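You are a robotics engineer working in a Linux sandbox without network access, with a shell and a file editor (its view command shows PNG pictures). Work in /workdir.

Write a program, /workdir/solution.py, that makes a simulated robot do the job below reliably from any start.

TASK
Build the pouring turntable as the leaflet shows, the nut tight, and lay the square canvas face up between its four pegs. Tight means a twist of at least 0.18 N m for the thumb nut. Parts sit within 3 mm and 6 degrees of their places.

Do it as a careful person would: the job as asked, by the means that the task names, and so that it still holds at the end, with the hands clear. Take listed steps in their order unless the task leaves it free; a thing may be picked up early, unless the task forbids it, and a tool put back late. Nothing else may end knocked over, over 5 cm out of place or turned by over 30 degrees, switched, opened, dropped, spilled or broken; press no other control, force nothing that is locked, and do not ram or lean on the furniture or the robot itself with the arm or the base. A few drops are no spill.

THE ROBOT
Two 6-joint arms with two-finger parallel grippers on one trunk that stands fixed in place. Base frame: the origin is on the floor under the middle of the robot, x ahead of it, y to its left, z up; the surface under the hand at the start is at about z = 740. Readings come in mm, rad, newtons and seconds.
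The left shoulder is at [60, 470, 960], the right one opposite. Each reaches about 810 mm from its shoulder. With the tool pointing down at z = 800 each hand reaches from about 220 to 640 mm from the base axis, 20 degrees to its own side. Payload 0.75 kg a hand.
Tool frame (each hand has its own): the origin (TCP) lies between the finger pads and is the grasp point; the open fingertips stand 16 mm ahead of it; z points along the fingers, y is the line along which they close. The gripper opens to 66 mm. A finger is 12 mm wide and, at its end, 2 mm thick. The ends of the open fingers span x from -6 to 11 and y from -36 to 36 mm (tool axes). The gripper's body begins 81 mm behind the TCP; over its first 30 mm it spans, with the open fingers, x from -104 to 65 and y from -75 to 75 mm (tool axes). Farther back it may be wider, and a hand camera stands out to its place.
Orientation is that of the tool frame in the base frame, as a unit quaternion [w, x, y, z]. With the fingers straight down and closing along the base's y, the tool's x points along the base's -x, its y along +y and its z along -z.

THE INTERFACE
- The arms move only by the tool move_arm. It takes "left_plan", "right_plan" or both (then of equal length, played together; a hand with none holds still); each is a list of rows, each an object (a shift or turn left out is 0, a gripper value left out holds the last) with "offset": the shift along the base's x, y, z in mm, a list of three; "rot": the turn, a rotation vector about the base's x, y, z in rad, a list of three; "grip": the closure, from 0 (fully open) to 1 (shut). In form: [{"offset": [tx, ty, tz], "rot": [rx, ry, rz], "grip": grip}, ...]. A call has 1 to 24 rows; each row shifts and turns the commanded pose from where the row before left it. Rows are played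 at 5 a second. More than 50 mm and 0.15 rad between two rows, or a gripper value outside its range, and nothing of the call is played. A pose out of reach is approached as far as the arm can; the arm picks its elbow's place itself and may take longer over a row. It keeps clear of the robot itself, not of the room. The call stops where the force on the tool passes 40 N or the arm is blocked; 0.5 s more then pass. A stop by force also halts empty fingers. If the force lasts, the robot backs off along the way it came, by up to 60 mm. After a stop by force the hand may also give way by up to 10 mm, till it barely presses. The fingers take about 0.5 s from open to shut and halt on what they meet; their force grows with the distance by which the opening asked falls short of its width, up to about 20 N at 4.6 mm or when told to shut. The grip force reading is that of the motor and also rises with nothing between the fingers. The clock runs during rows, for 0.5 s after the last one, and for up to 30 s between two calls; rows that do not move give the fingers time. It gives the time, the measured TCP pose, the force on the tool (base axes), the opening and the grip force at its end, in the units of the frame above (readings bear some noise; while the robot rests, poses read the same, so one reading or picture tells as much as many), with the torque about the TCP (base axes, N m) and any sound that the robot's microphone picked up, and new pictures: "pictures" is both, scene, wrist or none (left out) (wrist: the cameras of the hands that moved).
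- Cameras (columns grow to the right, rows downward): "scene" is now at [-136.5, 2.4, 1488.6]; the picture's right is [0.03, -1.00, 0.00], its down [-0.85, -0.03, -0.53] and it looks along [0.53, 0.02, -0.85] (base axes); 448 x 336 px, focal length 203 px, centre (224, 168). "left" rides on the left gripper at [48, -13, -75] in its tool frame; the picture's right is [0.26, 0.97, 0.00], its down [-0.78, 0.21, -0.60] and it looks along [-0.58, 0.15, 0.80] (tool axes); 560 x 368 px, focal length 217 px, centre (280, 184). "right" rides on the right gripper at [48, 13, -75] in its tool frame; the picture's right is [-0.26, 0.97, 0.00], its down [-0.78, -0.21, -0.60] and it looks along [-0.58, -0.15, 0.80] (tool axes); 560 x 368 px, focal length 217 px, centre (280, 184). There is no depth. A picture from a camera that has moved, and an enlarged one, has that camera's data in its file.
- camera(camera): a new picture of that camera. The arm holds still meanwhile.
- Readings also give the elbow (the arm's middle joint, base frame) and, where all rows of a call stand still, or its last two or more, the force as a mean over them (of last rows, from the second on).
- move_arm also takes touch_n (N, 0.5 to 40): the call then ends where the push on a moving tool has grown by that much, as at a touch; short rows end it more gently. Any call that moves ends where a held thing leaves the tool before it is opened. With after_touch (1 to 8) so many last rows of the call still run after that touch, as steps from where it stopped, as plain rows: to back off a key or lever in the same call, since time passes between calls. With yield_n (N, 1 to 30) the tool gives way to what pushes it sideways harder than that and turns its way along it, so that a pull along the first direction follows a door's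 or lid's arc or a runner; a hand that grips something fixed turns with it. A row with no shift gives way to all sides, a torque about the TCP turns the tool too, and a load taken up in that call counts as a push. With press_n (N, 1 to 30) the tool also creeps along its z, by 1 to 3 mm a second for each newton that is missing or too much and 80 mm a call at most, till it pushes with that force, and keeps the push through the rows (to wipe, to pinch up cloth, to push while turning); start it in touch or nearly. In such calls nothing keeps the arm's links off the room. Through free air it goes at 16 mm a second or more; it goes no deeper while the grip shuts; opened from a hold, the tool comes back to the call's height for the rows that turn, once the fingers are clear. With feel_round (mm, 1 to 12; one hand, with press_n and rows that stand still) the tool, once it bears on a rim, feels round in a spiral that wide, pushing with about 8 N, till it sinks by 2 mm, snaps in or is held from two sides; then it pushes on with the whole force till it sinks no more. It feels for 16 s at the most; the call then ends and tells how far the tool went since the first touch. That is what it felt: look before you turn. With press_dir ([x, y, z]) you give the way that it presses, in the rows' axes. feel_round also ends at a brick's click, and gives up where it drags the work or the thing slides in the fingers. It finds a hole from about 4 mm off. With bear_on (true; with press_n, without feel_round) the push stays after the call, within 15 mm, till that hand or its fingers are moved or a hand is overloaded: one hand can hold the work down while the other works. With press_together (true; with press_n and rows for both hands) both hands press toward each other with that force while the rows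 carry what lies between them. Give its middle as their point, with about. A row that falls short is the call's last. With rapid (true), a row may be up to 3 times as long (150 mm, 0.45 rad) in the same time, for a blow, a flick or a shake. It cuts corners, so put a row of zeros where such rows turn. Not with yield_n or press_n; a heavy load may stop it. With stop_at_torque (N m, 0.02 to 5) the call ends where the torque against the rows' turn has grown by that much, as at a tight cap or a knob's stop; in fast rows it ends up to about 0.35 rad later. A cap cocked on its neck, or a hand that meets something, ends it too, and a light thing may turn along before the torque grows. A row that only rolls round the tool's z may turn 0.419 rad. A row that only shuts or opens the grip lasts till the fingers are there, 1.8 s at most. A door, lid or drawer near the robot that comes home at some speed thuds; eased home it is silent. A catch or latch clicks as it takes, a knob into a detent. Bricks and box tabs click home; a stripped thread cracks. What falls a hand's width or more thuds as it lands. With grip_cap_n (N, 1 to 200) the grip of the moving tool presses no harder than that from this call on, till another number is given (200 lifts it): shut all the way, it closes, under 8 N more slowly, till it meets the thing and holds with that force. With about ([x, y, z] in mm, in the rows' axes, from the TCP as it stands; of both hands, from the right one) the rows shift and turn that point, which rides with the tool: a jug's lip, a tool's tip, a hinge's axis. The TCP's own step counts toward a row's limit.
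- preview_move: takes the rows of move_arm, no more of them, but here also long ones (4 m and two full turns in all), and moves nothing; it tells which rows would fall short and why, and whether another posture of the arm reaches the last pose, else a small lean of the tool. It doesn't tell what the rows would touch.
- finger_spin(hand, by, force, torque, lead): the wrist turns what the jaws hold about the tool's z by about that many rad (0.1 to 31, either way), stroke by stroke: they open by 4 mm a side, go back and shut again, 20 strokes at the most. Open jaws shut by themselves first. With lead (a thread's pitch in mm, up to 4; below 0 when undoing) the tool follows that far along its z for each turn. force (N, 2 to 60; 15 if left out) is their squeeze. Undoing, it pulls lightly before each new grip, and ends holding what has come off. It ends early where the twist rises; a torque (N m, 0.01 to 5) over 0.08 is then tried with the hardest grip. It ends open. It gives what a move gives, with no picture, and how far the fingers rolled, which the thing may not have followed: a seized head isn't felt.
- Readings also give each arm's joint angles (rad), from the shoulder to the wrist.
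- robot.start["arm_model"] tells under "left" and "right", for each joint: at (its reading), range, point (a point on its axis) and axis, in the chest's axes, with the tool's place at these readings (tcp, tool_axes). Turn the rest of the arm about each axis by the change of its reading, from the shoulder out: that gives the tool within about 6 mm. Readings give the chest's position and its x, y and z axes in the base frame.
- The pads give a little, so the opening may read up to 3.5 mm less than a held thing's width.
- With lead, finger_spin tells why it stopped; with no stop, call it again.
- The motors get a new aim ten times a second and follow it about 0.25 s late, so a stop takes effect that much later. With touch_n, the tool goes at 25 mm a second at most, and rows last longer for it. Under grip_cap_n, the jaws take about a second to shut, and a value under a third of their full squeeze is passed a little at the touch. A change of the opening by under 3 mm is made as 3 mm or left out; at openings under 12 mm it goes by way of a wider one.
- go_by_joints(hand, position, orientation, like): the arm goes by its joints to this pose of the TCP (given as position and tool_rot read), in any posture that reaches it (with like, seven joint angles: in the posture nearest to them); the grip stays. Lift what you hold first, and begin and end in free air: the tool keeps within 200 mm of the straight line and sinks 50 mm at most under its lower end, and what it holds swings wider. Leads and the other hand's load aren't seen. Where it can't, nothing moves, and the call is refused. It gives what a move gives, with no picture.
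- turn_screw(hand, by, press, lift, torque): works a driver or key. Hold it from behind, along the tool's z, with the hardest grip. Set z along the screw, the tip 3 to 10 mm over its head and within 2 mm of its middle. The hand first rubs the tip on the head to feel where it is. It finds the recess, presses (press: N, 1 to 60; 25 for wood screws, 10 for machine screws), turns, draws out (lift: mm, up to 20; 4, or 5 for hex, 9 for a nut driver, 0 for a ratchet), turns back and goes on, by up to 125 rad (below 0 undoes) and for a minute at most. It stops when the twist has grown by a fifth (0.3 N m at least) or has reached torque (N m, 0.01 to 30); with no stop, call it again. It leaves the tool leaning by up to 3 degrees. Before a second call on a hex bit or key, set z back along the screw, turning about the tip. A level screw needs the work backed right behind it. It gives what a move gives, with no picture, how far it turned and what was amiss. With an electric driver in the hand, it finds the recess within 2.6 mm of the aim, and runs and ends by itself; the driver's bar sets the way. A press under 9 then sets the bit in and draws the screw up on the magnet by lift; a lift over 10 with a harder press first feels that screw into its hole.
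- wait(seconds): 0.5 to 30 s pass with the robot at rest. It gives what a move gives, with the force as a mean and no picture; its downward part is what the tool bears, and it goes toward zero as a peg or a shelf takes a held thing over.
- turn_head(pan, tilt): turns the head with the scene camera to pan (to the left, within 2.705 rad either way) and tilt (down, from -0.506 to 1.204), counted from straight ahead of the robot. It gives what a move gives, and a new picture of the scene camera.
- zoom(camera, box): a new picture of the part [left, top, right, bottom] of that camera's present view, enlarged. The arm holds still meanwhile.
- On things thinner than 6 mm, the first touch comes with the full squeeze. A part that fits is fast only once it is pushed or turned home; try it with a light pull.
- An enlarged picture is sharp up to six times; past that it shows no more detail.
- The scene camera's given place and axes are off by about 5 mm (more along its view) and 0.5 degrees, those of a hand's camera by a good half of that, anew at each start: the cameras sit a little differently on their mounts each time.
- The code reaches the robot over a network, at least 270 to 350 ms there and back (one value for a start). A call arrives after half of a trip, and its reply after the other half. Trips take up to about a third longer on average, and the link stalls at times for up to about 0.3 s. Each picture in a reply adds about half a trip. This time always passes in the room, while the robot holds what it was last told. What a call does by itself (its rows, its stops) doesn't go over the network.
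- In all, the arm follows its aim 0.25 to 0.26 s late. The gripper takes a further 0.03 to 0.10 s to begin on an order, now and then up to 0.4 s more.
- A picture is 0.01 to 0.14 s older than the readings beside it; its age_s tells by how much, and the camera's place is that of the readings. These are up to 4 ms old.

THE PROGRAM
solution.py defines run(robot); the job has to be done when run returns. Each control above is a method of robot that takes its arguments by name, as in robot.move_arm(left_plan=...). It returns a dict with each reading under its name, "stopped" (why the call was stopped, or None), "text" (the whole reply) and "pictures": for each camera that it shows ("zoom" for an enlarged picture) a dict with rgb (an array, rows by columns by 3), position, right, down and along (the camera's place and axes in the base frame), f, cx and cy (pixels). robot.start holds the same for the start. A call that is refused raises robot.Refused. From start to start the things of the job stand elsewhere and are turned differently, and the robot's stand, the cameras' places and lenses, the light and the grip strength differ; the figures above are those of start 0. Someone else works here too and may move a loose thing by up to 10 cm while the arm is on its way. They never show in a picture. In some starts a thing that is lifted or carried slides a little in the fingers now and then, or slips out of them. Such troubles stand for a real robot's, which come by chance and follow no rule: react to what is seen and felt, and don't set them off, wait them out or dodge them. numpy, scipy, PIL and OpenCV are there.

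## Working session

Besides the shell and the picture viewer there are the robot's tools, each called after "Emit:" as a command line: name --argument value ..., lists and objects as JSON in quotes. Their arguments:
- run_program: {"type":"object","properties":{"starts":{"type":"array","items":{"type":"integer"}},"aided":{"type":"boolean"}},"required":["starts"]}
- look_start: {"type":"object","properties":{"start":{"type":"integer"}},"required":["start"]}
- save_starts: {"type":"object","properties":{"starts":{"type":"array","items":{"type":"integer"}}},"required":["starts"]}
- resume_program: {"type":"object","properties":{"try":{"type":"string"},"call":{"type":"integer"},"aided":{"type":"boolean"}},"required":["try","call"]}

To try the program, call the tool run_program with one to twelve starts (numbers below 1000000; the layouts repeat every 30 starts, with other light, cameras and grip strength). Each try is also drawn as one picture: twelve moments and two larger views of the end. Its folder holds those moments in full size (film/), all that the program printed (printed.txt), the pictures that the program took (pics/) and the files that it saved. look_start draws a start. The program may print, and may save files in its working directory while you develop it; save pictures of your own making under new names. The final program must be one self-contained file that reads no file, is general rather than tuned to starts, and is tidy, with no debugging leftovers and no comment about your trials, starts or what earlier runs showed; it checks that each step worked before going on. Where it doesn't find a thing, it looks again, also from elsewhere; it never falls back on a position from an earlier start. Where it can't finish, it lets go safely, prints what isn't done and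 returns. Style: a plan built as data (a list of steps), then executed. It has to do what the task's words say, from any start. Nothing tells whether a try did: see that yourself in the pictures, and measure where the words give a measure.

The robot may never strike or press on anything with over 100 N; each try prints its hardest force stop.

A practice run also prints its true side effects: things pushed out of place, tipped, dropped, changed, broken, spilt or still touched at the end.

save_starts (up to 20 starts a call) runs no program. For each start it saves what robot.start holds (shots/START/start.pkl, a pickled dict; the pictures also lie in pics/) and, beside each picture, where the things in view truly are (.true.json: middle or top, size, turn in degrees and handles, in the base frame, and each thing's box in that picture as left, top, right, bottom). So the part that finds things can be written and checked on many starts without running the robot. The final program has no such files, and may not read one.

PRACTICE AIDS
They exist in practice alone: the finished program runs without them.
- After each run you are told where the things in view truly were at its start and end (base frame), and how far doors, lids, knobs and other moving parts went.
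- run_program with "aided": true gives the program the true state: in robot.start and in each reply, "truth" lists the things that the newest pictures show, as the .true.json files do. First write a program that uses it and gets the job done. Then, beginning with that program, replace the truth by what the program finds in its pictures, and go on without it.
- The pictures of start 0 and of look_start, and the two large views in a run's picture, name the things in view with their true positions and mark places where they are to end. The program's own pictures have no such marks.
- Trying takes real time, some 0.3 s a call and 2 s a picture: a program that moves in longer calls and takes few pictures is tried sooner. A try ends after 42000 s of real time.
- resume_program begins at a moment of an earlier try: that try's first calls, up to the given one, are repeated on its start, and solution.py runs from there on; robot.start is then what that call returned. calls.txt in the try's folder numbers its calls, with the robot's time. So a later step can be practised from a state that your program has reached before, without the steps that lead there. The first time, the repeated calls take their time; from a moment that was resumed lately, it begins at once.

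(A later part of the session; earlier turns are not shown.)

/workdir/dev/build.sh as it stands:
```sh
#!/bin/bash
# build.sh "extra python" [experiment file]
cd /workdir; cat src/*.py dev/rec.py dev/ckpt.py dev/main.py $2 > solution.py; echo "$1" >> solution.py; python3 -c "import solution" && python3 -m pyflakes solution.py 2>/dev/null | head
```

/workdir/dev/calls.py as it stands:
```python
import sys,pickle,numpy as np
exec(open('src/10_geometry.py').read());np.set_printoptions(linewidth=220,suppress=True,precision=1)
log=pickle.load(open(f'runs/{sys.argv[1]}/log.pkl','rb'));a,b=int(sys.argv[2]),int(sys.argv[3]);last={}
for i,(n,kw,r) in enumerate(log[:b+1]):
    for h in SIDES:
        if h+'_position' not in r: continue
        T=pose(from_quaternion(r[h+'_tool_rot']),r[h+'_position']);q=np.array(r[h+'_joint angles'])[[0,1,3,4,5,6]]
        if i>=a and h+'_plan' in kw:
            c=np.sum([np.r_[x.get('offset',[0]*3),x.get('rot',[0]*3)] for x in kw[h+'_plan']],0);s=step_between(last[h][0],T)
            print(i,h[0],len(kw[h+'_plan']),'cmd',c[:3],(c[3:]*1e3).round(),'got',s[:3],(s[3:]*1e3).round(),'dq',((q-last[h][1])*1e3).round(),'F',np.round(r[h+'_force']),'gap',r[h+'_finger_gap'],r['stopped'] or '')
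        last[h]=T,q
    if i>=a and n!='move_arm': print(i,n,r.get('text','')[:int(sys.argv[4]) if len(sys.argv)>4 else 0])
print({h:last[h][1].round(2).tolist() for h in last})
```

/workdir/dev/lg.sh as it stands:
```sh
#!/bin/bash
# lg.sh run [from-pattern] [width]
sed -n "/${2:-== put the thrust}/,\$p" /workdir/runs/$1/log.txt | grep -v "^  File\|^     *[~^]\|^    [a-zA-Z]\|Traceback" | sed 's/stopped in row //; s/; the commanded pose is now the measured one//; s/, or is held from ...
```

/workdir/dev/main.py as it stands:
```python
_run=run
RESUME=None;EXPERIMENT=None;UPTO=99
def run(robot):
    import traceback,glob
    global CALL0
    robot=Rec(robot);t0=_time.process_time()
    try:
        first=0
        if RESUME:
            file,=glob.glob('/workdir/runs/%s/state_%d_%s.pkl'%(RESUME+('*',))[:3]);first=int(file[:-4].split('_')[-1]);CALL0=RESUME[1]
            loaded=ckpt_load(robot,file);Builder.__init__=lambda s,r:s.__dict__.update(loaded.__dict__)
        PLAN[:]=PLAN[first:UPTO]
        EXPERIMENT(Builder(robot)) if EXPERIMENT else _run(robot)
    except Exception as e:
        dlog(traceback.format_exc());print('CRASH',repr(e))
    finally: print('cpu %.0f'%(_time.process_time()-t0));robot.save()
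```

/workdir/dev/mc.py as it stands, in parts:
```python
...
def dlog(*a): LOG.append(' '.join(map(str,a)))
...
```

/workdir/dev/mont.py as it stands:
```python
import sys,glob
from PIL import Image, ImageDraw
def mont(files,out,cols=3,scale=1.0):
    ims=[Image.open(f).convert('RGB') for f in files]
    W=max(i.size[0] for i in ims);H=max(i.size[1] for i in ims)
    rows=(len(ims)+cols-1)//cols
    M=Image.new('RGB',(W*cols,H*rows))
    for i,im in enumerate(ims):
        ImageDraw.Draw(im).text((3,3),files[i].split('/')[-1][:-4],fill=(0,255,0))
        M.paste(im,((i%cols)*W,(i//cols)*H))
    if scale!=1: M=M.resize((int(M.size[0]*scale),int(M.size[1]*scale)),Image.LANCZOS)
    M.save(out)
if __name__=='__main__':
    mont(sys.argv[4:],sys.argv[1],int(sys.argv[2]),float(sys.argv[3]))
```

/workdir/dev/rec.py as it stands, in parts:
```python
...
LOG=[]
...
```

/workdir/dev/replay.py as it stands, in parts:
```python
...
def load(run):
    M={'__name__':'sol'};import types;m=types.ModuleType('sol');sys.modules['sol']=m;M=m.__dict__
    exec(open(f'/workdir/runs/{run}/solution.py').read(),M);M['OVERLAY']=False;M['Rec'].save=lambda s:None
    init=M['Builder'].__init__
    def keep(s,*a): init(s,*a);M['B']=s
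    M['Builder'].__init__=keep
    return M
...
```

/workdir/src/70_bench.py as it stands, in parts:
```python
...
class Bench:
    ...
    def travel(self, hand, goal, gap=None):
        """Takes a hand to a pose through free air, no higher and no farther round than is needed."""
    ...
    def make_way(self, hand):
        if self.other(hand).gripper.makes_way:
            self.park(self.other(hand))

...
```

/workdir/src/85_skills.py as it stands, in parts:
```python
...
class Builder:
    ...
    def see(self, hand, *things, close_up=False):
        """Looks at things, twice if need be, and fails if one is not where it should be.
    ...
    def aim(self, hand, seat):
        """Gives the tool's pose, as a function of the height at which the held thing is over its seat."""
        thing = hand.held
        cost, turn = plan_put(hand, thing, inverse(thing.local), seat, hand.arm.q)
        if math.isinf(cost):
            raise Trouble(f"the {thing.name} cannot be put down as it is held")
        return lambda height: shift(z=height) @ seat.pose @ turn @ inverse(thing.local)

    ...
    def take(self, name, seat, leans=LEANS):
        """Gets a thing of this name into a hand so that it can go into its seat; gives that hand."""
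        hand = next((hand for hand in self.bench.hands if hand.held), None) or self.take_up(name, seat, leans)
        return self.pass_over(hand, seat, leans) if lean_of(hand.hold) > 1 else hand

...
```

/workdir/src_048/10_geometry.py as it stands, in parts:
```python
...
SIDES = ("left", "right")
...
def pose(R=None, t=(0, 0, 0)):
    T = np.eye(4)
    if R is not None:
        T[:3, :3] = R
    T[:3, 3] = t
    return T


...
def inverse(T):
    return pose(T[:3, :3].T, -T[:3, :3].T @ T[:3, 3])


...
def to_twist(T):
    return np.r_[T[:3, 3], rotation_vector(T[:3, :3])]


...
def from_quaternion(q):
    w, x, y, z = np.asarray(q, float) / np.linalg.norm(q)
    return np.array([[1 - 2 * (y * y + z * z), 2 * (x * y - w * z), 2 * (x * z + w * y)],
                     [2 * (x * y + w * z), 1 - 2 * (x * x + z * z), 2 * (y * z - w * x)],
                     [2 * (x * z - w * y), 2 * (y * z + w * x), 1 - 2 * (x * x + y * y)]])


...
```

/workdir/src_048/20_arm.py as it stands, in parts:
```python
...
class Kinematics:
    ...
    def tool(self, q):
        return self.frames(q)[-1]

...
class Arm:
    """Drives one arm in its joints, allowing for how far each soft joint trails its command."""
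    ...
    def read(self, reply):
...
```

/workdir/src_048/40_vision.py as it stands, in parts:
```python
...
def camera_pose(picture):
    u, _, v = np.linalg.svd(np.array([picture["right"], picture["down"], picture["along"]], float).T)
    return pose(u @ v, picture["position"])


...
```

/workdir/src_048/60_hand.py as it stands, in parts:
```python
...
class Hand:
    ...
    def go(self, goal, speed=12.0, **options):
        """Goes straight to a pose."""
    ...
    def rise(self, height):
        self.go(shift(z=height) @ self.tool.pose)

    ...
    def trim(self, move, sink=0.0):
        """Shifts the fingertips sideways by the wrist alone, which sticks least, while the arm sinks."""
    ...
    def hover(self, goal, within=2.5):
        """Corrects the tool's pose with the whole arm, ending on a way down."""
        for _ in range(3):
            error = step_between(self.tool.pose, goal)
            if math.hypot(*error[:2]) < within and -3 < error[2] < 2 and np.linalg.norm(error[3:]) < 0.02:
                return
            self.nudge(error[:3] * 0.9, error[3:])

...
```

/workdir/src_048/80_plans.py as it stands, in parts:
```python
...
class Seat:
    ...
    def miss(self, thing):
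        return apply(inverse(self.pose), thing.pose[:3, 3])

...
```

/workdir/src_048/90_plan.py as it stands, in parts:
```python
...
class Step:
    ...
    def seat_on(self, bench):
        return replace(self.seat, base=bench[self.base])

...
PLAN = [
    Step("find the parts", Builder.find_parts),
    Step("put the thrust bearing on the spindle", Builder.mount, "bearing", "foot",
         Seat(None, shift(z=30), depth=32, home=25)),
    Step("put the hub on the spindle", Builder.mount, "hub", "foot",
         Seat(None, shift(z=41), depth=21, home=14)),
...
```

```bash
cd /workdir && python3 dev/calls.py 048_start16 191 212 | cut -c1-170; dev/lg.sh 048_start34 "== put the washer" 200 | head -42
```

```text
191 r 2 cmd [0 0 0] [0. 0. 0.] got [ 0.5 -0.7  0.9] [-5. -2. -5.] dq [ 0. -2.  0. -5.  4. 11.] F [ 4.  4. -4.] gap 45.1 
192 r 17 cmd [-16.7   7.5 -12.6] [ 176. -376. 1587.] got [-10.5  10.5  -4.5] [ 227. -303. 1586.] dq [  187.  -125.   204.  -340.  -369. -1198.] F [-1. -1.  3.] gap 45.1 
193 camera 
194 r 1 cmd [-3.1  0.  -7. ] [ 1. -0. 15.] got [-3.9  0.6 -5.5] [-2. -2. 18.] dq [ 11.  10.   9.  -7. -19.   0.] F [1. 0. 4.] gap 45.1 
195 r 1 cmd [ 3.4 -2.3 -1.7] [ 1.  2. -9.] got [ 1.1 -0.8 -2.1] [1. 1. 0.] dq [-6.  5.  3.  3. -7. -8.] F [-0.  2.  3.] gap 45.1 
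196 r 2 cmd [  0.5  -0.6 -21.2] [ 0.  4. -4.] got [  0.3  -1.4 -19.8] [ 1.  4. -4.] dq [ -3.  47.   9.   2. -57.   1.] F [1. 0. 3.] gap 45.1 
197 r 1 cmd [ 1.1  5.  -2.3] [ 7. -5.  6.] got [-0.2 -0.5 -4.3] [-3.  3. -0.] dq [-2. 13. -2.  0. -7.  0.] F [-3. -5.  2.] gap 45.1 
198 camera 
199 r 1 cmd [ 0.6  2.1 -4. ] [11. -3. -0.] got [ 0.6  2.6 -3.6] [ 9.  0. -3.] dq [  0.  14.  -3.   5. -16.   0.] F [-4. -5.  3.] gap 45.1 
200 r 1 cmd [-0.4 -1.3 -3.6] [-7.  2.  0.] got [ 0.3  0.4 -1.2] [ 1. -1.  0.] dq [ 0.  3. -2.  0. -5.  0.] F [-3. -4.  3.] gap 45.1 
201 r 1 cmd [-0.7 -1.7 -2.7] [-8.  4.  0.] got [0.1 0.1 0. ] [0. 0. 0.] dq [0. 0. 0. 0. 0. 0.] F [-2. -4.  3.] gap 45.1 
202 r 1 cmd [-0.8 -1.7 -2.7] [-9.  4.  0.] got [ 0.   0.1 -0.1] [0. 0. 0.] dq [0. 0. 0. 0. 0. 0.] F [-2. -4.  3.] gap 45.1 
203 r 1 cmd [-0.8 -1.8 -2.6] [-9.  4.  0.] got [0.1 0.1 0. ] [3. 0. 0.] dq [0. 0. 0. 0. 0. 0.] F [-1. -3.  4.] gap 45.1 
204 r 1 cmd [-0.9 -1.9 -2.6] [-10.   5.   0.] got [0.  0.1 0. ] [0. 0. 0.] dq [0. 0. 0. 0. 0. 0.] F [-2. -4.  2.] gap 45.1 
205 r 1 cmd [-0.9 -2.  -2.6] [-10.   5.   0.] got [0.1 0.1 0. ] [0. 0. 0.] dq [ 0.  0. -2.  0.  0.  0.] F [-2. -3.  4.] gap 45.1 
206 r 1 cmd [-1.  -2.1 -2.6] [-10.   5.   0.] got [-0.2  0.2 -0.1] [0. 0. 0.] dq [0. 0. 0. 0. 0. 0.] F [-1. -3.  3.] gap 45.1 
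207 l 1 cmd [ 0.7 -0.3 -0.6] [-0.  3. -1.] got [0. 0. 0.] [0. 0. 0.] dq [0. 0. 0. 0. 0. 0.] F [-2.  0.  0.] gap 66.1 
208 r 1 cmd [ 0.5 -0.4  1.2] [ 1. -1. -1.] got [ 0.1  0.  -0.1] [0. 0. 0.] dq [0. 2. 0. 0. 0. 0.] F [-2. -3.  2.] gap 45.1 
209 r 8 cmd [ 2.2  0.3 59.4] [ 21. -20.  -9.] got [ 1.2 -2.2 51.7] [ -4. -13.  -0.] dq [   2. -136.   -7.   -5.  138.    0.] F [-1. -0. -4.] gap 45.1 
210 r 21 cmd [  73.7 -317.2  161. ] [   64.    -7. -1622.] got [  76.4 -309.7  169.9] [   53.   -37. -1616.] dq [-944. -622.  115.   -2.  497.  639.] F [6. 1. 1.] gap 45.
211 turn_head 
212 zoom 
{'left': [0.08, -0.25, 2.09, 0.05, 1.31, 0.1], 'right': [0.11, -0.3, 2.14, -0.08, 1.23, 0.09]}
== put the washer on the stud washer
move washer right 0.71 lean 0.3
#223 pic50 right: *washer 0.79/1.3(0.5,0.5,0.0)
#229 pic51 right: *washer 0.78/1.0(0.5,0.5,0.1)
#236 pic52 right: blue arm 0.60/4.1, *foot! 0.00/0.0(0.2,0.7,0.2), *hub 0.51/1.1(0.1,0.6,0.7), *washer 0.79/1.1(0.1,0.5,1.1)
#238 pic53 right: *foot! 0.00/0.0(0.2,0.8,0.2), *hub 0.33/0.6(0.1,0.6,0.6), *washer 0.77/0.5(-0.4,0.8,0.4)
   lower 1 | 9.9 e0.6 F3 | 9.2 e0.7 F5 | 9.2 e0.7 F7
#246 pic54 right: *foot! 0.00/0.0(0.2,0.8,0.2), *hub! 0.00/0.0(0.1,0.7,0.6), *washer 0.77/0.4(0.1,0.8,0.4)
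   miss [0.98 2.07 9.34]
#248 pic55 right: *foot! 0.00/0.0(0.2,0.8,0.2), *hub 0.48/0.8(0.1,0.8,0.6), *washer 0.78/0.3(0.2,0.4,0.8)
#251 pic56 right: *foot! 0.00/0.0(0.3,0.8,0.2), *hub 0.38/0.6(0.1,0.7,0.6), *washer 0.79/0.2(0.2,0.4,0.3)
   lower 3 | 10.5 e0.6 F3 | 9.0 e0.3 F6 | 9.0 e0.4 F6
#258 pic57 right: *foot! 0.00/0.0(0.2,0.9,0.2), *hub! 0.00/0.0(0.1,0.9,0.6), *washer 0.79/0.4(0.7,0.5,0.3)
   miss [0.56 1.54 9.19]
#260 pic58 right: *foot! 0.00/0.0(0.2,0.9,0.2), *hub 0.53/0.5(0.1,0.9,0.6), *washer 0.77/0.4(0.4,1.2,0.1)
#263 pic59 right: *foot! 0.00/0.0(0.3,1.0,0.2), *hub 0.36/0.3(0.1,0.9,0.6), *washer 0.78/0.2(0.0,0.9,0.5)
   lower 4 | 9.4 e0.4 F4 | 8.8 e0.6 F7 | 8.9 e1.6 F10
#270 pic60 right: *foot! 0.00/0.0(0.3,1.1,0.2), *hub! 0.00/0.0(0.2,0.2,-0.4), *washer 0.78/0.6(0.1,0.5,-0.0)
   miss [0.88 2.16 8.9 ]
#272 pic61 right: *foot! 0.00/0.0(0.3,1.0,0.2), *hub 0.53/0.6(0.2,1.1,0.6), *washer 0.80/1.0(0.3,1.0,-0.1)
#275 pic62 right: *foot! 0.00/0.0(0.3,1.1,0.2), *hub! 0.20/0.2(0.2,1.1,0.6), *washer 0.78/0.8(0.4,0.9,0.9)
   lower 3 | 8.9 e0.6 F3 | 8.8 e1.1 F5
#286 pic63 right: *foot! 0.00/0.0(0.3,1.1,0.2), *hub! 0.00/0.0(0.1,1.2,0.6), *washer 0.78/0.3(0.5,0.6,0.1)
   miss [1.39 2.23 9.01]
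!! TROUBLE the washer does not go into its place
== recover
#294 pic67 scene: foot 0.66/0.8(0.3,1.1,0.2)
#294 pic67 scene: foot 0.63/1.1(0.4,1.1,0.2)
#294 pic67 scene: 
== put the washer on the stud washer
#296 pic68 right: blue arm 0.59/3.2, *foot! 0.00/0.0(0.4,1.1,0.1), *hub 0.51/1.4(0.4,1.2,0.5), *washer 0.77/0.4(0.8,1.2,0.4)
#299 pic69 right: *foot! 0.00/0.0(0.5,1.2,0.1), *hub! 0.32/0.3(0.5,1.3,0.5), *washer 0.79/0.2(0.5,1.2,0.2)
   lower 3 | 9.8 e1.2 F2 | 9.0 e1.8 F5 | 8.9 e1.7 F6
#309 pic70 right: *foot! 0.00/0.0(0.4,1.1,0.1), *hub! 0.14/0.3(0.5,1.2,0.5), *washer 0.76/0.3(0.8,1.5,-0.0)
   miss [1.34 3.25 9.03]
#311 pic71 right: blue arm 0.65/3.5, *foot! 0.00/0.0(0.4,1.1,0.1), *hub 0.52/1.3(0.5,1.3,0.5), *washer 0.80/0.2(1.0,1.5,-0.1)
#314 pic72 right: blue arm 0.64/3.1, *foot! 0.00/0.0(0.5,1.1,0.1), *hub! 0.21/0.4(0.6,1.3,0.5), *washer 0.79/0.3(0.8,0.8,0.3)
   lower 3 | 10.5 e0.6 F2 | 8.8 e0.1 F4 | 8.9 e0.8 F6
#322 pic73 right: *foot! 0.00/0.0(0.6,1.2,0.1), *hub! 0.11/0.1(0.7,0.5,-0.5), *washer 0.79/0.4(0.3,1.2,-0.4)
   miss [0.54 1.49 8.65]
#324 pic74 right: *foot! 0.00/0.0(0.5,1.2,0.1), *hub 0.49/0.9(0.6,1.5,0.5), *washer 0.79/0.3(0.3,1.8,0.2)
#327 pic75 right: *foot! 0.00/0.0(0.6,1.2,0.1), *hub! 0.28/0.3(0.6,1.5,0.4), *washer 0.78/0.3(1.0,1.5,0.4)
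```

```bash
cd /workdir && python3 dev/calls.py 048_start34 236 258 | cut -c1-170; python3 dev/mont.py /tmp/m.jpg 3 1 runs/048_start34/ov0{52,53,54,55,56,57}.jpg;  dev/lg.sh 048_start34 "== put the washer" 200 | sed -n 43,62p
```

```text
236 zoom 
237 r 3 cmd [  7.6  -2.2 -31.6] [-37.  15. -12.] got [  4.5  -1.2 -24.3] [-23.   5.  -4.] dq [ -7.  48.  -7.  -3. -17.   0.] F [ -5. -10.   1.] gap 21.6 
238 zoom 
239 r 1 cmd [ 0.5  0.8 -3.7] [ 4. -2. -0.] got [ 0.7  0.9 -3.1] [ 1. -1. -3.] dq [-2.  7.  0.  0. -9.  0.] F [ -5. -10.   1.] gap 21.6 
240 r 1 cmd [ 0.3  1.  -3.7] [ 5. -2.  0.] got [ 1.5  2.8 -1.5] [15. -6.  1.] dq [  0.   6.  -1.   0. -17.   0.] F [-3. -5.  1.] gap 21.6 
241 r 1 cmd [-0.8 -1.4 -4.5] [-7.  4.  0.] got [ 0.7  1.1 -3. ] [0. 0. 0.] dq [ 0.  7.  0.  0. -9.  0.] F [-1. -1.  3.] gap 21.6 
242 r 1 cmd [-1.4 -2.3 -2.7] [-12.   7.   0.] got [-1.3 -2.6 -2.2] [-13.   7.  -1.] dq [ 0.  1.  0.  1. 12. -1.] F [-1. -2.  2.] gap 21.6 
243 r 1 cmd [-0.3 -0.2 -2.6] [-1.  2.  0.] got [ 0.1  0.1 -2.2] [-1.  2.  0.] dq [ 0.  6.  0.  0. -3.  0.] F [-0.  0.  3.] gap 21.6 
244 r 1 cmd [-0.4 -0.3 -2.6] [-1.  2.  0.] got [ 0.1  0.1 -0.7] [2. 1. 1.] dq [ 0.  0.  1.  2. -4. -2.] F [-2. -3.  5.] gap 21.6 
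245 r 1 cmd [-0.5 -0.4 -2.7] [-2.  2.  0.] got [0. 0. 0.] [0. 0. 0.] dq [0. 0. 0. 0. 0. 0.] F [-2. -2.  7.] gap 21.6 
246 camera 
247 r 6 cmd [ 2.8  6.5 57. ] [ 48. -22.   3.] got [-0.6  0.7 30.4] [6. 1. 0.] dq [  0. -42. -29.   4.  67.   0.] F [-0. -1. -6.] gap 21.6 
248 zoom 
249 r 4 cmd [ -4.5  -6.6 -38.5] [-57.  17.   1.] got [  1.3  -2.3 -16.3] [-18.  -6.   2.] dq [ -2.  24.   8. -13. -18.   0.] F [1. 2. 3.] gap 21.6 
250 r 1 cmd [-2.9  2.2 -2.2] [ 1. -0.  2.] got [-1.9  0.7 -3.4] [-2.  3.  0.] dq [ 6.  5.  2. -1. -3.  5.] F [ 1. -1.  3.] gap 21.6 
251 zoom 
252 r 1 cmd [-0.  -0.6 -4.1] [-3.  0. -0.] got [ 0.   0.  -3.4] [-3.  1. -0.] dq [ 0.  6.  2.  0. -7.  0.] F [-2. -3.  1.] gap 21.6 
253 r 1 cmd [ 0.3  0.3 -3.4] [ 2. -1. -0.] got [-0.8 -0.5 -4.2] [-7.  3. -1.] dq [0. 8. 0. 1. 0. 0.] F [-1. -3.  2.] gap 21.6 
254 r 1 cmd [0.9 0.7 0.1] [ 4. -5. -1.] got [ 1.4  0.8 -1.5] [ 7. -8.  0.] dq [  0.   0.   7.  -5. -18.   4.] F [2. 5. 1.] gap 21.6 
255 r 1 cmd [-0.1  0.  -2.5] [0. 1. 0.] got [ 0.2  0.5 -0.3] [ 4. -2. -0.] dq [ 0.  0.  2.  0. -5.  0.] F [3. 4. 3.] gap 21.6 
256 r 1 cmd [-0.3 -0.4 -2.6] [-2.  2.  0.] got [-0.3 -0.3 -1.5] [ 3. -1.  0.] dq [ 0.  0.  5.  0. -7.  0.] F [-1. -3.  6.] gap 21.6 
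257 r 1 cmd [-0.  -0.2 -2.6] [-1.  0. -0.] got [-0.2  0.1  0. ] [-1.  2. -2.] dq [ 0.  0. -2.  0.  2.  0.] F [ -4. -10.   6.] gap 21.6 
258 camera 
{'left': [0.09, -0.27, 2.12, -0.04, 1.27, 0.09], 'right': [1.12, 0.68, 1.29, 0.0, 0.92, 0.08]}
   lower 3 | 10.2 e0.5 F2 | 10.2 e1.4 F3 | 8.9 e1.5 F7 | 8.9 e1.4 F7
#336 pic76 right: *foot! 0.00/0.0(0.5,1.2,0.1), *hub! 0.00/0.0(0.6,1.5,0.4), *washer 0.77/0.4(0.8,1.2,-0.1)
   miss [1.22 2.51 9.01]
#338 pic77 right: *foot! 0.00/0.0(0.6,1.2,0.1), *hub 0.55/0.4(0.7,1.5,0.4), *washer 0.79/0.3(1.2,1.7,0.8)
#341 pic78 right: *foot! 0.00/0.0(0.6,1.2,0.1), *hub! 0.32/0.5(0.7,1.5,0.4), *washer 0.77/0.2(0.4,1.0,0.5)
   lower 3 | 6.4 e1.2 F2
#351 pic79 right: *foot! 0.00/0.0(0.5,1.2,0.1), *hub 0.37/0.5(0.5,1.5,0.5), *washer 0.84/0.6(0.7,1.0,-0.3)
   miss [0.18 0.32 6.75]
#355 pic80 right: *foot! 0.00/0.0(0.5,1.2,0.1), *hub 0.40/0.3(0.5,1.4,0.5)
#356 pic81 right: blue arm 0.73/3.2, *washer 0.76/1.4(0.1,0.3,1.6)
   gauge washer [0.76 0.76 0.75 0.  ] [-0.32 -0.14  1.15] (0.3,0.5,1.1)
== set the thumb nut on the stud nut
move nut right 1.62 lean 0.0
#359 pic82 right: *nut 0.60/0.2(1.7,0.8,0.6)
#363 pic83 right: *nut 0.63/1.0(1.9,0.9,0.6)
#372 pic84 right: *foot 0.73/0.5(0.2,0.9,0.1), *hub! 0.31/0.7(0.4,0.8,0.5), *nut 0.53/2.1(1.1,0.8,0.1)
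#377 pic85 right: *foot 0.76/0.3(0.3,0.9,0.1), *hub! 0.24/1.2(0.5,0.7,0.5), *nut 0.56/0.4(0.8,0.5,0.4)
   lower 2 | 5.3 e0.6 F-0 | 2.4 e0.6 F-1 | 2.4 e0.5 F-1 | 2.6 e1.4 F1 | 0.5 e1.2 F4 | 0.6 e1.2 F2 | 0.7 e0.6 F-0
#389 pic86 right: *foot 0.65/2.4(0.3,0.9,0.1), *hub! 0.00/0.0(0.7,1.0,-0.5), *nut 0.66/0.9(0.9,0.1,0.1)
   miss [-0.89 -1.01  0.57]
```

View /tmp/m.jpg

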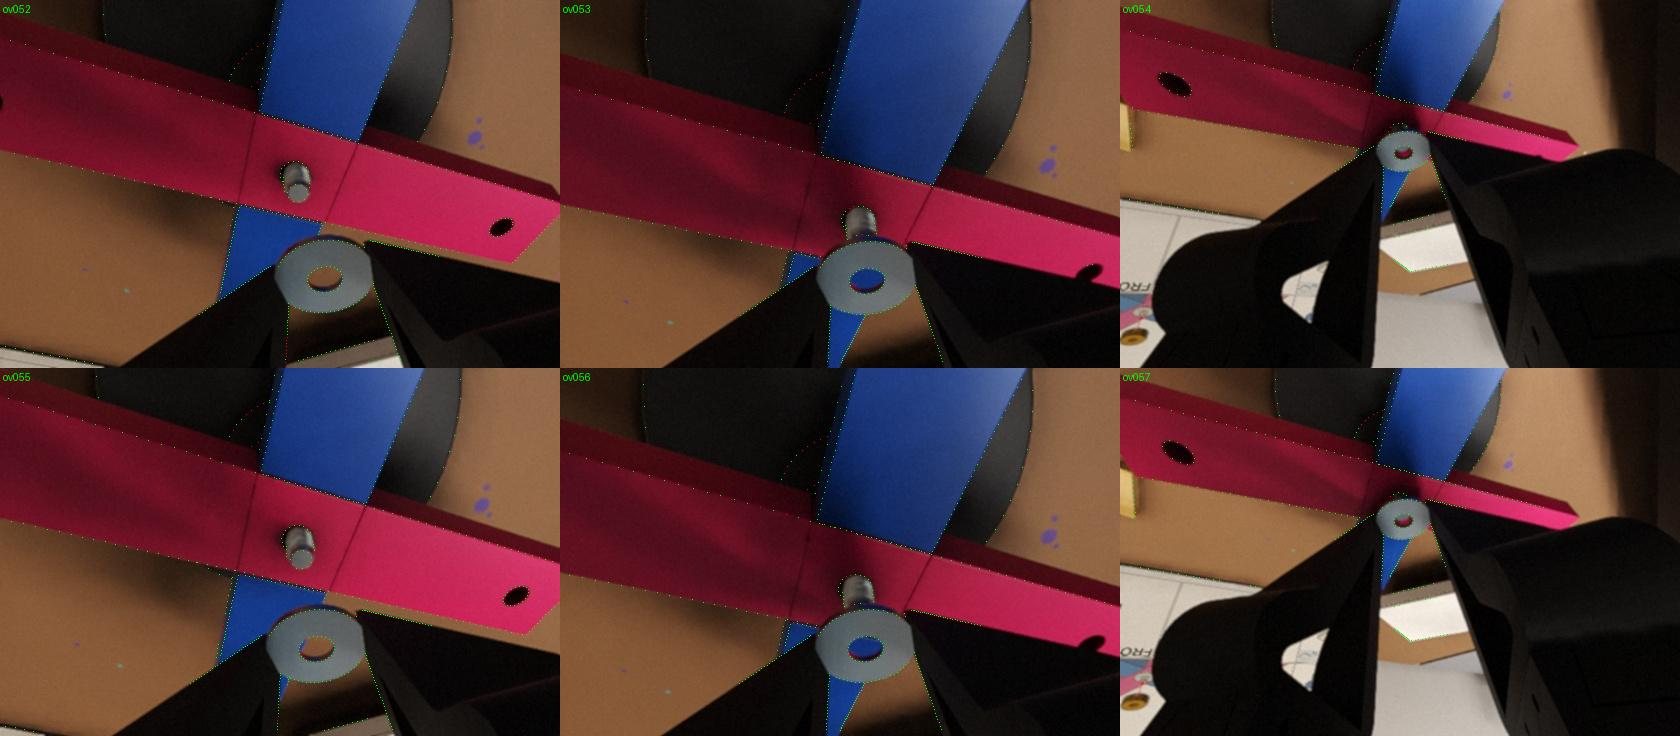

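```bash
cd /workdir && ls runs/048_start34/state_* | tr '\n' ' '; cat > dev/e6.py <<'EOF'

def EXPERIMENT(B):
    seat=PLAN[0].seat_on(B.bench)
    hand=B.take('washer',seat);thing=hand.held;goal=B.aim(hand,seat);B.bench.make_way(hand)
    B.bench.travel(hand,goal(seat.depth+30))
    def look(tag):
        m0=seat.miss(thing);q=hand.arm.q.copy();F=hand.arm.force.copy();n=len(LOG)
        B.see(hand,seat.base,thing,close_up=True);del LOG[n:]
        m1=seat.miss(thing)
        dlog(tag,'pred',m0,'change',m1-m0,'dq',((q-look.q)*1e3).round(),'F',F,'T',hand.arm.torque);look.q=q
    look.q=hand.arm.q
    for rep in range(2):
        look('top');look('top')
        hand.go(goal(seat.depth+12));hand.hover(goal(seat.depth+10));look('hover')
        for d in ((1.5,3),(1.5,3),(-1.5,-3),(-1.5,-3),(-1.5,-3),(1.5,3)):
            hand.trim(np.array(d));look('side')
        for k in range(8):
            hand.trim((seat.pose[:3,3]-thing.pose[:3,3])*0.8,2.0);look('down')
            if seat.miss(thing)[2]<7.5 or hand.arm.force[2]>7: break
        hand.rise(30)
EOF
dev/build.sh "RESUME=('048_start34',220)" dev/e6.py
```

```text
runs/048_start34/state_0_0.pkl runs/048_start34/state_108_3.pkl runs/048_start34/state_108_4.pkl runs/048_start34/state_142_5.pkl runs/048_start34/state_219_6.pkl runs/048_start34/state_24_1.pkl runs/048_start34/state_294_6.pkl runs/048_start34/state_356_7.pkl runs/048_start34/state_395_8.pkl runs/048_start34/state_654_9.pkl runs/048_start34/state_69_2.pkl runs/048_start34/state_703_10.pkl runs/048_start34/state_736_11.pkl runs/048_start34/state_772_12.pkl runs/048_start34/state_807_13.pkl 
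```

```bash
cd /workdir && dev/build.sh "RESUME=('048_start34',219)" dev/e6.py
```

```text
(no output)
```

Emit:
resume_program --try "048_start34" --call 219 --aided true

```text
start 34: the program ran to its end; ended at 437 s after 85 calls; force stops 0; side effects: spin washer is still touched; picture: runs/049_start34/film.png
truly, at the start (base frame, mm): spindle foot middle [299.0, 42.0, 771.0], turned 170.0 degrees; thrust bearing middle [209.0, 186.0, 745.0], turned -177.0 degrees; turntable hub middle [427.0, 100.0, 765.0], turned -170.0 degrees; blue cross arm middle [280.0, -203.0, 747.0], turned -84.0 degrees; steel washer middle [480.0, -96.0, 757.0], turned -86.0 degrees; canvas peg middle [360.0, -123.0, 763.0], turned -94.0 degrees; canvas peg middle [356.0, -178.0, 763.0], turned -94.0 degrees; canvas peg middle [351.0, -233.0, 763.0], turned -94.0 degrees; canvas peg middle [315.0, -346.0, 759.0], turned 127.0 degrees; square blank canvas middle [415.0, 252.0, 788.0], turned -115.0 degrees; thumb nut middle [474.0, -170.0, 753.0], turned 104.0 degrees; peg block middle [354.0, -206.0, 748.0], turned -94.0 degrees; washer board middle [482.0, -126.0, 748.0], turned -86.0 degrees; leaflet middle [676.0, 50.0, 873.0], turned -75.0 degrees
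truly, at the end (base frame, mm): spindle foot middle [299.0, 42.0, 771.0], turned 170.0 degrees; thrust bearing middle [299.0, 42.0, 775.0], turned -50.0 degrees; turntable hub middle [299.0, 43.0, 806.0], turned -168.0 degrees; blue cross arm middle [299.0, 43.0, 816.0], turned 26.0 degrees; pink cross arm middle [299.0, 42.0, 816.0], turned 117.0 degrees; steel washer middle [299.0, 42.0, 859.0], turned -54.0 degrees; canvas peg middle [360.0, -123.0, 763.0], turned -94.0 degrees; canvas peg middle [356.0, -178.0, 763.0], turned -94.0 degrees; canvas peg middle [351.0, -233.0, 763.0], turned -94.0 degrees; canvas peg middle [315.0, -346.0, 759.0], turned 127.0 degrees; square blank canvas middle [415.0, 252.0, 788.0], turned -115.0 degrees; canvas stand block middle [415.0, 252.0, 760.0], turned -115.0 degrees; washer board middle [482.0, -126.0, 748.0], turned -85.0 degrees; peg block middle [354.0, -206.0, 748.0], turned -94.0 degrees; leaflet middle [676.0, 50.0, 873.0], turned -75.0 degrees
cpu 5
```

```bash
cd /workdir && cat runs/049*/log.txt | cut -c1-200
```

```text
move washer right 0.71 lean 0.3
#4 pic1 right: *washer 0.78/1.3(0.4,0.4,0.0)
#8 pic2 right: *washer 0.79/1.0(0.4,0.4,0.1)
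top pred [-2.08  2.07 42.62] change [-0.59  0.38  1.13] dq [0. 0. 0. 0. 0. 0.] F [-3.5 -7.9 -1.6] T [ 0.01  0.02 -0.1 ]
top pred [-2.67  2.44 43.74] change [-0.05 -0.08  0.27] dq [-0.  3. -5.  0. -1. -1.] F [-3.5 -7.9 -1.6] T [ 0.01  0.02 -0.1 ]
hover pred [-0.73 -1.59 18.73] change [0.85 1.26 0.05] dq [ -4.  42.   7.  -5. -20.   0.] F [ -6.2 -11.7  -0.1] T [ 0.07  0.02 -0.06]
side pred [ 0.91  1.38 19.62] change [0.6  1.59 0.29] dq [ -1.   2.  -3.   1. -14.   0.] F [-3.9 -6.1  0.6] T [-0.11  0.    0.01]
side pred [ 2.05  5.14 20.38] change [0.73 1.2  0.43] dq [ -1.   0.  -0.   6. -17.  -5.] F [-3.6 -7.6  0.8] T [-0.11  0.04 -0.13]
side pred [ 1.72  2.14 19.49] change [0.96 1.07 0.35] dq [-0. -0. -0. -6. 15.  4.] F [-3.6 -6.6 -0.2] T [0.06 0.01 0.11]
side pred [ 0.91 -1.48 18.52] change [0.14 1.19 0.47] dq [-1.  0. -0. -1. 19.  1.] F [-4.8 -8.7  0.7] T [ 0.05 -0.08  0.07]
side pred [ 0.8  -2.04 18.11] change [0.23 1.39 0.59] dq [-0.  0. -1.  1.  3.  1.] F [0.9 2.3 1.7] T [-0.02  0.02 -0.04]
side pred [ 0.2  -1.98 17.75] change [0.24 1.39 0.66] dq [-0.  0.  0.  4.  1. -4.] F [-5.  -9.   0.4] T [-0.1   0.01 -0.13]
down pred [ 0.4  -1.41 17.93] change [0.36 1.21 0.31] dq [-0.  0. -1.  1. -2.  1.] F [-4.5 -8.4  1.7] T [-0.11  0.02 -0.11]
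down pred [ 0.84 -0.77 16.97] change [0.25 1.14 0.39] dq [-1.  3. -1.  1. -4. -1.] F [-2.8 -5.7  2.9] T [-0.14  0.03 -0.04]
down pred [ 1.3   1.1  17.36] change [0.1  1.35 0.22] dq [ 0.  0. -1.  3. -9. -1.] F [0.6 2.7 2.4] T [-0.13  0.06 -0.07]
down pred [-0.2   0.3  16.14] change [ 0.17  1.03 -0.04] dq [-0.  0.  3.  5.  2. -3.] F [0.7 2.  3. ] T [-0.01 -0.04 -0.07]
down pred [-0.32 -0.77 13.11] change [0.23 1.12 0.48] dq [-0.  4.  3. -1. -1. -1.] F [0.8 3.7 3.6] T [-0.07  0.1  -0.12]
down pred [-0.66 -1.54 10.29] change [0.67 1.13 0.47] dq [ 0.  4.  1. -2. -1.  1.] F [-0.4  0.4  3.6] T [-0.12  0.13 -0.07]
down pred [-0.28 -1.71  8.23] change [0.39 1.33 0.47] dq [-1.  4.  0.  1. -3. -0.] F [-0.7 -0.4  3. ] T [-0.1   0.15 -0.13]
down pred [-0.03 -1.78  7.16] change [0.33 1.55 0.53] dq [-0.  1.  1. -0. -2. -0.] F [-0.6 -0.6  3.3] T [-0.12  0.14 -0.05]
top pred [-0.04 -3.19 33.89] change [0.15 0.49 0.91] dq [ -0. -38. -28.  -1.  72.   0.] F [ 0.6  0.1 -4.1] T [ 0.06 -0.06  0.02]
top pred [ 0.12 -2.7  34.8 ] change [0.18 0.26 0.49] dq [ 1.  1. -5. -0. -1. -0.] F [ 0.6  0.1 -4.1] T [ 0.06 -0.06  0.02]
hover pred [ 0.18 -0.29 21.94] change [0.39 1.52 0.35] dq [ 10.   9.  36. -30. -69.  26.] F [1.1 1.2 3.4] T [-0.1  -0.03  0.01]
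side pred [ 0.28  2.3  20.45] change [0.36 1.73 0.4 ] dq [  3.   4.   1.  -7. -16.   8.] F [2.6 2.  2.4] T [-0.07  0.06  0.08]
side pred [-0.33  3.98 20.37] change [0.33 1.95 0.67] dq [ 1.  1. -0.  5. -7. -4.] F [-1.6 -3.2  1.8] T [-0.14  0.04 -0.1 ]
side pred [-0.1   2.91 19.19] change [0.16 1.19 0.41] dq [ 0. -0.  3. -4. -1.  1.] F [2.  4.6 1.3] T [ 0.07 -0.02  0.07]
side pred [-2.2  -1.3  17.48] change [0.47 1.36 0.59] dq [ 0. -0.  1.  1. 20.  0.] F [2.2 2.8 1. ] T [0.09 0.01 0.02]
side pred [-4.25 -6.29 14.9 ] change [0.23 1.03 0.48] dq [-0.  0.  5.  0. 19.  0.] F [-1.2 -5.2  0.6] T [0.09 0.   0.04]
side pred [-3.76 -2.56 15.94] change [0.57 1.17 0.42] dq [  1.  -0.   0.   3. -19.   0.] F [0.4 1.5 1.2] T [-0.11  0.07  0.03]
down pred [-0.57 -1.9  16.68] change [0.27 1.37 0.3 ] dq [ -0.   0.  -1. -14.  -9.   3.] F [-0.8 -1.7  1.6] T [-0.09  0.06  0.06]
down pred [-0.82 -1.46 16.21] change [0.56 1.24 0.41] dq [ 0.  0.  1. -0. -3.  0.] F [-1.8 -6.   0.8] T [-0.1   0.12  0.09]
down pred [-0.77 -0.8  14.4 ] change [0.63 1.07 0.27] dq [ 0.  4. -1. -0. -4.  0.] F [-1.8 -5.2  2.9] T [-0.12  0.07  0.06]
down pred [-0.12 -0.12 13.71] change [0.34 1.46 0.41] dq [-0.  2.  1.  1. -7. -0.] F [ 0.9 -1.2  3.2] T [-0.12  0.08  0.11]
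down pred [-0.01  0.59 12.89] change [0.42 1.38 0.45] dq [ 0.  1.  1. -1. -7.  1.] F [1.3 1.6 3.4] T [-0.15  0.1   0.05]
down pred [ 0.36 -1.95  9.42] change [0.3  1.24 0.16] dq [-0.  4.  4. -8.  3.  2.] F [-0.3 -2.8  3.2] T [ 0.11 -0.02  0.13]
down pred [ 0.03 -2.28  7.07] change [0.15 1.35 0.28] dq [ 1.  4.  1. -1. -1. -1.] F [-0.5 -2.4  3.6] T [-0.15  0.06  0.08]
```

```bash
cd /workdir && cat > dev/t26.py <<'EOF'
import sys,pickle,glob,numpy as np
for f in ['10_geometry','20_arm','40_vision']: exec(open(f'/workdir/src/{f}.py').read())
np.set_printoptions(linewidth=220,suppress=True,precision=2)
for d in sorted(glob.glob('/workdir/runs/04[78]_start*')):
    log=pickle.load(open(d+'/log.pkl','rb'));start=log[0][2]
    class R: pass
    R.start=start
    for side in SIDES:
        arm=Arm(R,side);Traw=lambda r:pose(from_quaternion(r[side+'_tool_rot']),r[side+'_position'])
        m0=inverse(arm.kinematics.tool(arm.q))@camera_pose(start['pictures'][side]);m0r=inverse(Traw(start))@camera_pose(start['pictures'][side])
        D=[];E=[];G=[];last=start
        for n,kw,r in log[1:]:
            if side+'_position' in r: arm.read(r);last=r
            if n in('camera','zoom') and kw['camera']==side:
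                C=camera_pose(next(iter(r['pictures'].values())))
                D.append(to_twist(inverse(arm.kinematics.tool(arm.q))@C@inverse(m0)));E.append(to_twist(inverse(Traw(last))@C@inverse(m0r)))
                G.append(to_twist(inverse(arm.kinematics.tool(arm.q))@Traw(last)))
        s=np.array([1,1,1,1e3,1e3,1e3]);D=np.array(D)*s;E=np.array(E)*s;G=np.array(G)*s
        print(d[-11:],side[0],len(D),'mean',D.mean(0),'sd',D.std(0),'raw',E.mean(0)[:3],'fk',G.mean(0)[:3])
print([k for k in log[5][2]]);print(start['pictures']['left'].keys(),{k:v for k,v in start['pictures']['left'].items() if k!='rgb'})
print([(n,list(r.keys()),r['text']) for n,kw,r in log if n=='zoom'][5])
EOF
python3 dev/t26.py
```

```text
047_start12 l 50 mean [ 0.03  0.77  0.21  0.42 -1.44 -0.23] sd [0.64 0.41 0.37 0.91 1.82 1.97] raw [0.02 0.76 0.2 ] fk [ 0.  0. -0.]
047_start12 r 74 mean [-0.93 -0.1   0.07  0.51  0.03  0.21] sd [0.58 0.56 0.63 1.06 0.97 0.77] raw [-0.93 -0.1   0.06] fk [ 0. -0.  0.]
047_start16 l 50 mean [ 0.17 -0.37  0.29 -0.78 -0.58  0.11] sd [0.77 0.56 0.72 1.04 1.13 1.51] raw [ 0.17 -0.36  0.29] fk [-0. -0. -0.]
047_start16 r 62 mean [ 0.88  0.57  0.24 -1.73  0.44 -0.3 ] sd [0.44 0.71 0.67 1.34 1.57 0.68] raw [0.88 0.58 0.24] fk [ 0. -0.  0.]
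047_start17 l 32 mean [ 1.58  0.38  0.34  0.47  1.82 -0.79] sd [0.79 0.47 0.35 1.3  1.9  1.48] raw [1.59 0.42 0.36] fk [ 0.01 -0.01 -0.  ]
047_start17 r 81 mean [-0.51  0.16  0.16  0.62  1.3  -1.39] sd [0.44 0.51 0.51 2.05 1.37 0.98] raw [-0.52  0.16  0.16] fk [-0.  0.  0.]
047_start18 l 19 mean [-0.7   0.33  0.1  -0.43  0.58 -0.96] sd [0.44 0.4  0.52 0.91 1.24 0.74] raw [-0.71  0.3   0.1 ] fk [0. 0. 0.]
047_start18 r 15 mean [ 0.13 -0.75  0.38  1.25  0.82 -0.61] sd [0.65 0.78 0.46 1.11 1.4  0.84] raw [ 0.12 -0.75  0.37] fk [ 0.  0. -0.]
047_start19 l 62 mean [ 0.38 -0.02  0.15  1.57 -0.12  0.53] sd [0.69 0.6  0.57 1.2  1.75 0.84] raw [ 0.37 -0.02  0.15] fk [ 0. -0. -0.]
047_start19 r 28 mean [-0.85 -0.14 -0.01  0.28  0.18 -0.92] sd [0.57 0.81 0.83 1.52 1.35 1.78] raw [-0.85 -0.16 -0.01] fk [ 0.   -0.   -0.01]
/047_start3 l 38 mean [-0.3   0.38  0.21 -0.42  0.85  0.35] sd [0.65 0.81 0.59 2.11 1.87 1.86] raw [-0.29  0.39  0.22] fk [ 0. -0.  0.]
/047_start3 r 71 mean [ 0.14 -0.67  0.39  0.33  2.01 -0.64] sd [1.03 0.55 0.66 1.31 1.99 0.73] raw [ 0.14 -0.67  0.39] fk [0. 0. 0.]
048_start16 l 37 mean [ 0.8  -0.06  0.36 -0.78  0.18  0.74] sd [0.65 0.44 0.75 0.88 2.61 1.21] raw [ 0.79 -0.06  0.35] fk [ 0. -0. -0.]
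048_start16 r 52 mean [ 1.03  0.55  0.3  -1.42  0.61  0.01] sd [0.44 0.54 0.58 0.98 1.5  1.32] raw [1.03 0.56 0.3 ] fk [-0.  0.  0.]
048_start19 l 27 mean [0.3  0.51 0.26 1.72 0.33 0.52] sd [0.49 0.51 0.36 1.01 0.94 1.05] raw [0.29 0.51 0.27] fk [-0. -0. -0.]
048_start19 r 27 mean [-1.31  0.24  0.16  1.35 -0.39 -0.45] sd [0.57 0.54 0.41 1.25 1.01 0.56] raw [-1.32  0.23  0.16] fk [ 0.   -0.   -0.01]
048_start34 l 44 mean [ 0.16  1.19  0.64 -0.2  -0.44  0.3 ] sd [0.72 0.5  0.35 0.63 1.17 0.99] raw [0.16 1.18 0.63] fk [ 0.   -0.    0.01]
048_start34 r 95 mean [-0.69 -0.2   0.01  0.11 -0.32 -0.71] sd [0.82 0.76 0.5  0.88 1.25 0.73] raw [-0.71 -0.19 -0.01] fk [ 0.   -0.    0.01]
048_start35 l 50 mean [-0.38  0.06  0.32  0.79 -0.31  1.56] sd [0.37 0.43 0.43 0.88 0.81 0.77] raw [-0.38  0.09  0.33] fk [-0.   -0.01 -0.  ]
048_start35 r 38 mean [ 0.68  0.09  0.32 -0.43 -0.02 -0.58] sd [0.41 0.49 0.32 1.29 0.8  0.7 ] raw [0.67 0.08 0.34] fk [-0.    0.01 -0.  ]
048_start36 l 37 mean [-0.71  0.59  0.46  0.87 -1.77 -0.07] sd [0.63 0.66 0.62 1.35 1.87 1.08] raw [-0.72  0.58  0.46] fk [ 0.01 -0.   -0.  ]
048_start36 r 89 mean [-0.02 -0.37  0.18  0.39 -0.67 -0.7 ] sd [0.9  0.5  0.59 1.49 1.81 0.97] raw [-0.03 -0.37  0.17] fk [ 0. -0. -0.]
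048_start37 l 29 mean [ 0.81 -0.7  -0.5  -0.43 -0.56 -0.04] sd [0.78 0.73 0.7  1.08 1.21 1.02] raw [ 0.82 -0.69 -0.5 ] fk [ 0. -0. -0.]
048_start37 r 82 mean [ 0.41  0.64  0.05 -1.43 -0.21 -0.31] sd [0.47 0.63 0.62 1.05 1.23 1.26] raw [0.4  0.65 0.03] fk [ 0. -0.  0.]
048_start38 l 39 mean [-0.11  0.61  0.26 -0.39  0.25  0.88] sd [0.75 0.43 0.34 0.79 0.95 1.32] raw [-0.13  0.61  0.26] fk [0.01 0.   0.  ]
048_start38 r 72 mean [-0.75 -0.06  0.09 -0.09  0.31 -0.02] sd [0.85 0.51 0.63 0.82 0.83 0.83] raw [-0.77 -0.06  0.07] fk [0. 0. 0.]
048_start41 l 32 mean [-0.53 -0.    0.01 -0.08 -1.24  1.01] sd [0.37 0.54 0.4  1.01 1.09 1.2 ] raw [-0.54 -0.01  0.  ] fk [-0.01 -0.    0.01]
048_start41 r 90 mean [-0.05 -0.51  0.15 -1.02  0.15 -0.11] sd [0.8  0.44 0.55 1.36 1.31 1.11] raw [-0.06 -0.5   0.15] fk [0. 0. 0.]
['stopped', 'text', '3.61 times; it has an f, cx and cy of its own', 'truth', 'pictures']
dict_keys(['position', 'right', 'down', 'along', 'f', 'cx', 'cy', 'age_s', 'rgb']) {'position': array([ 303.5,    9. , 1024.7]), 'right': array([-0.25,  0.97,  0.02]), 'down': array([0.78, 0.19, 0.59]), 'along': array([ 0.57,  0.17, -0.81]), 'f': 217.4, 'cx': 280.0, 'cy': 184.0, 'age_s': 0.105}
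('zoom', ['stopped', 'text', '2.99 times; it has an f, cx and cy of its own', 'truth', 'pictures'], '2.99 times; it has an f, cx and cy of its own')
```

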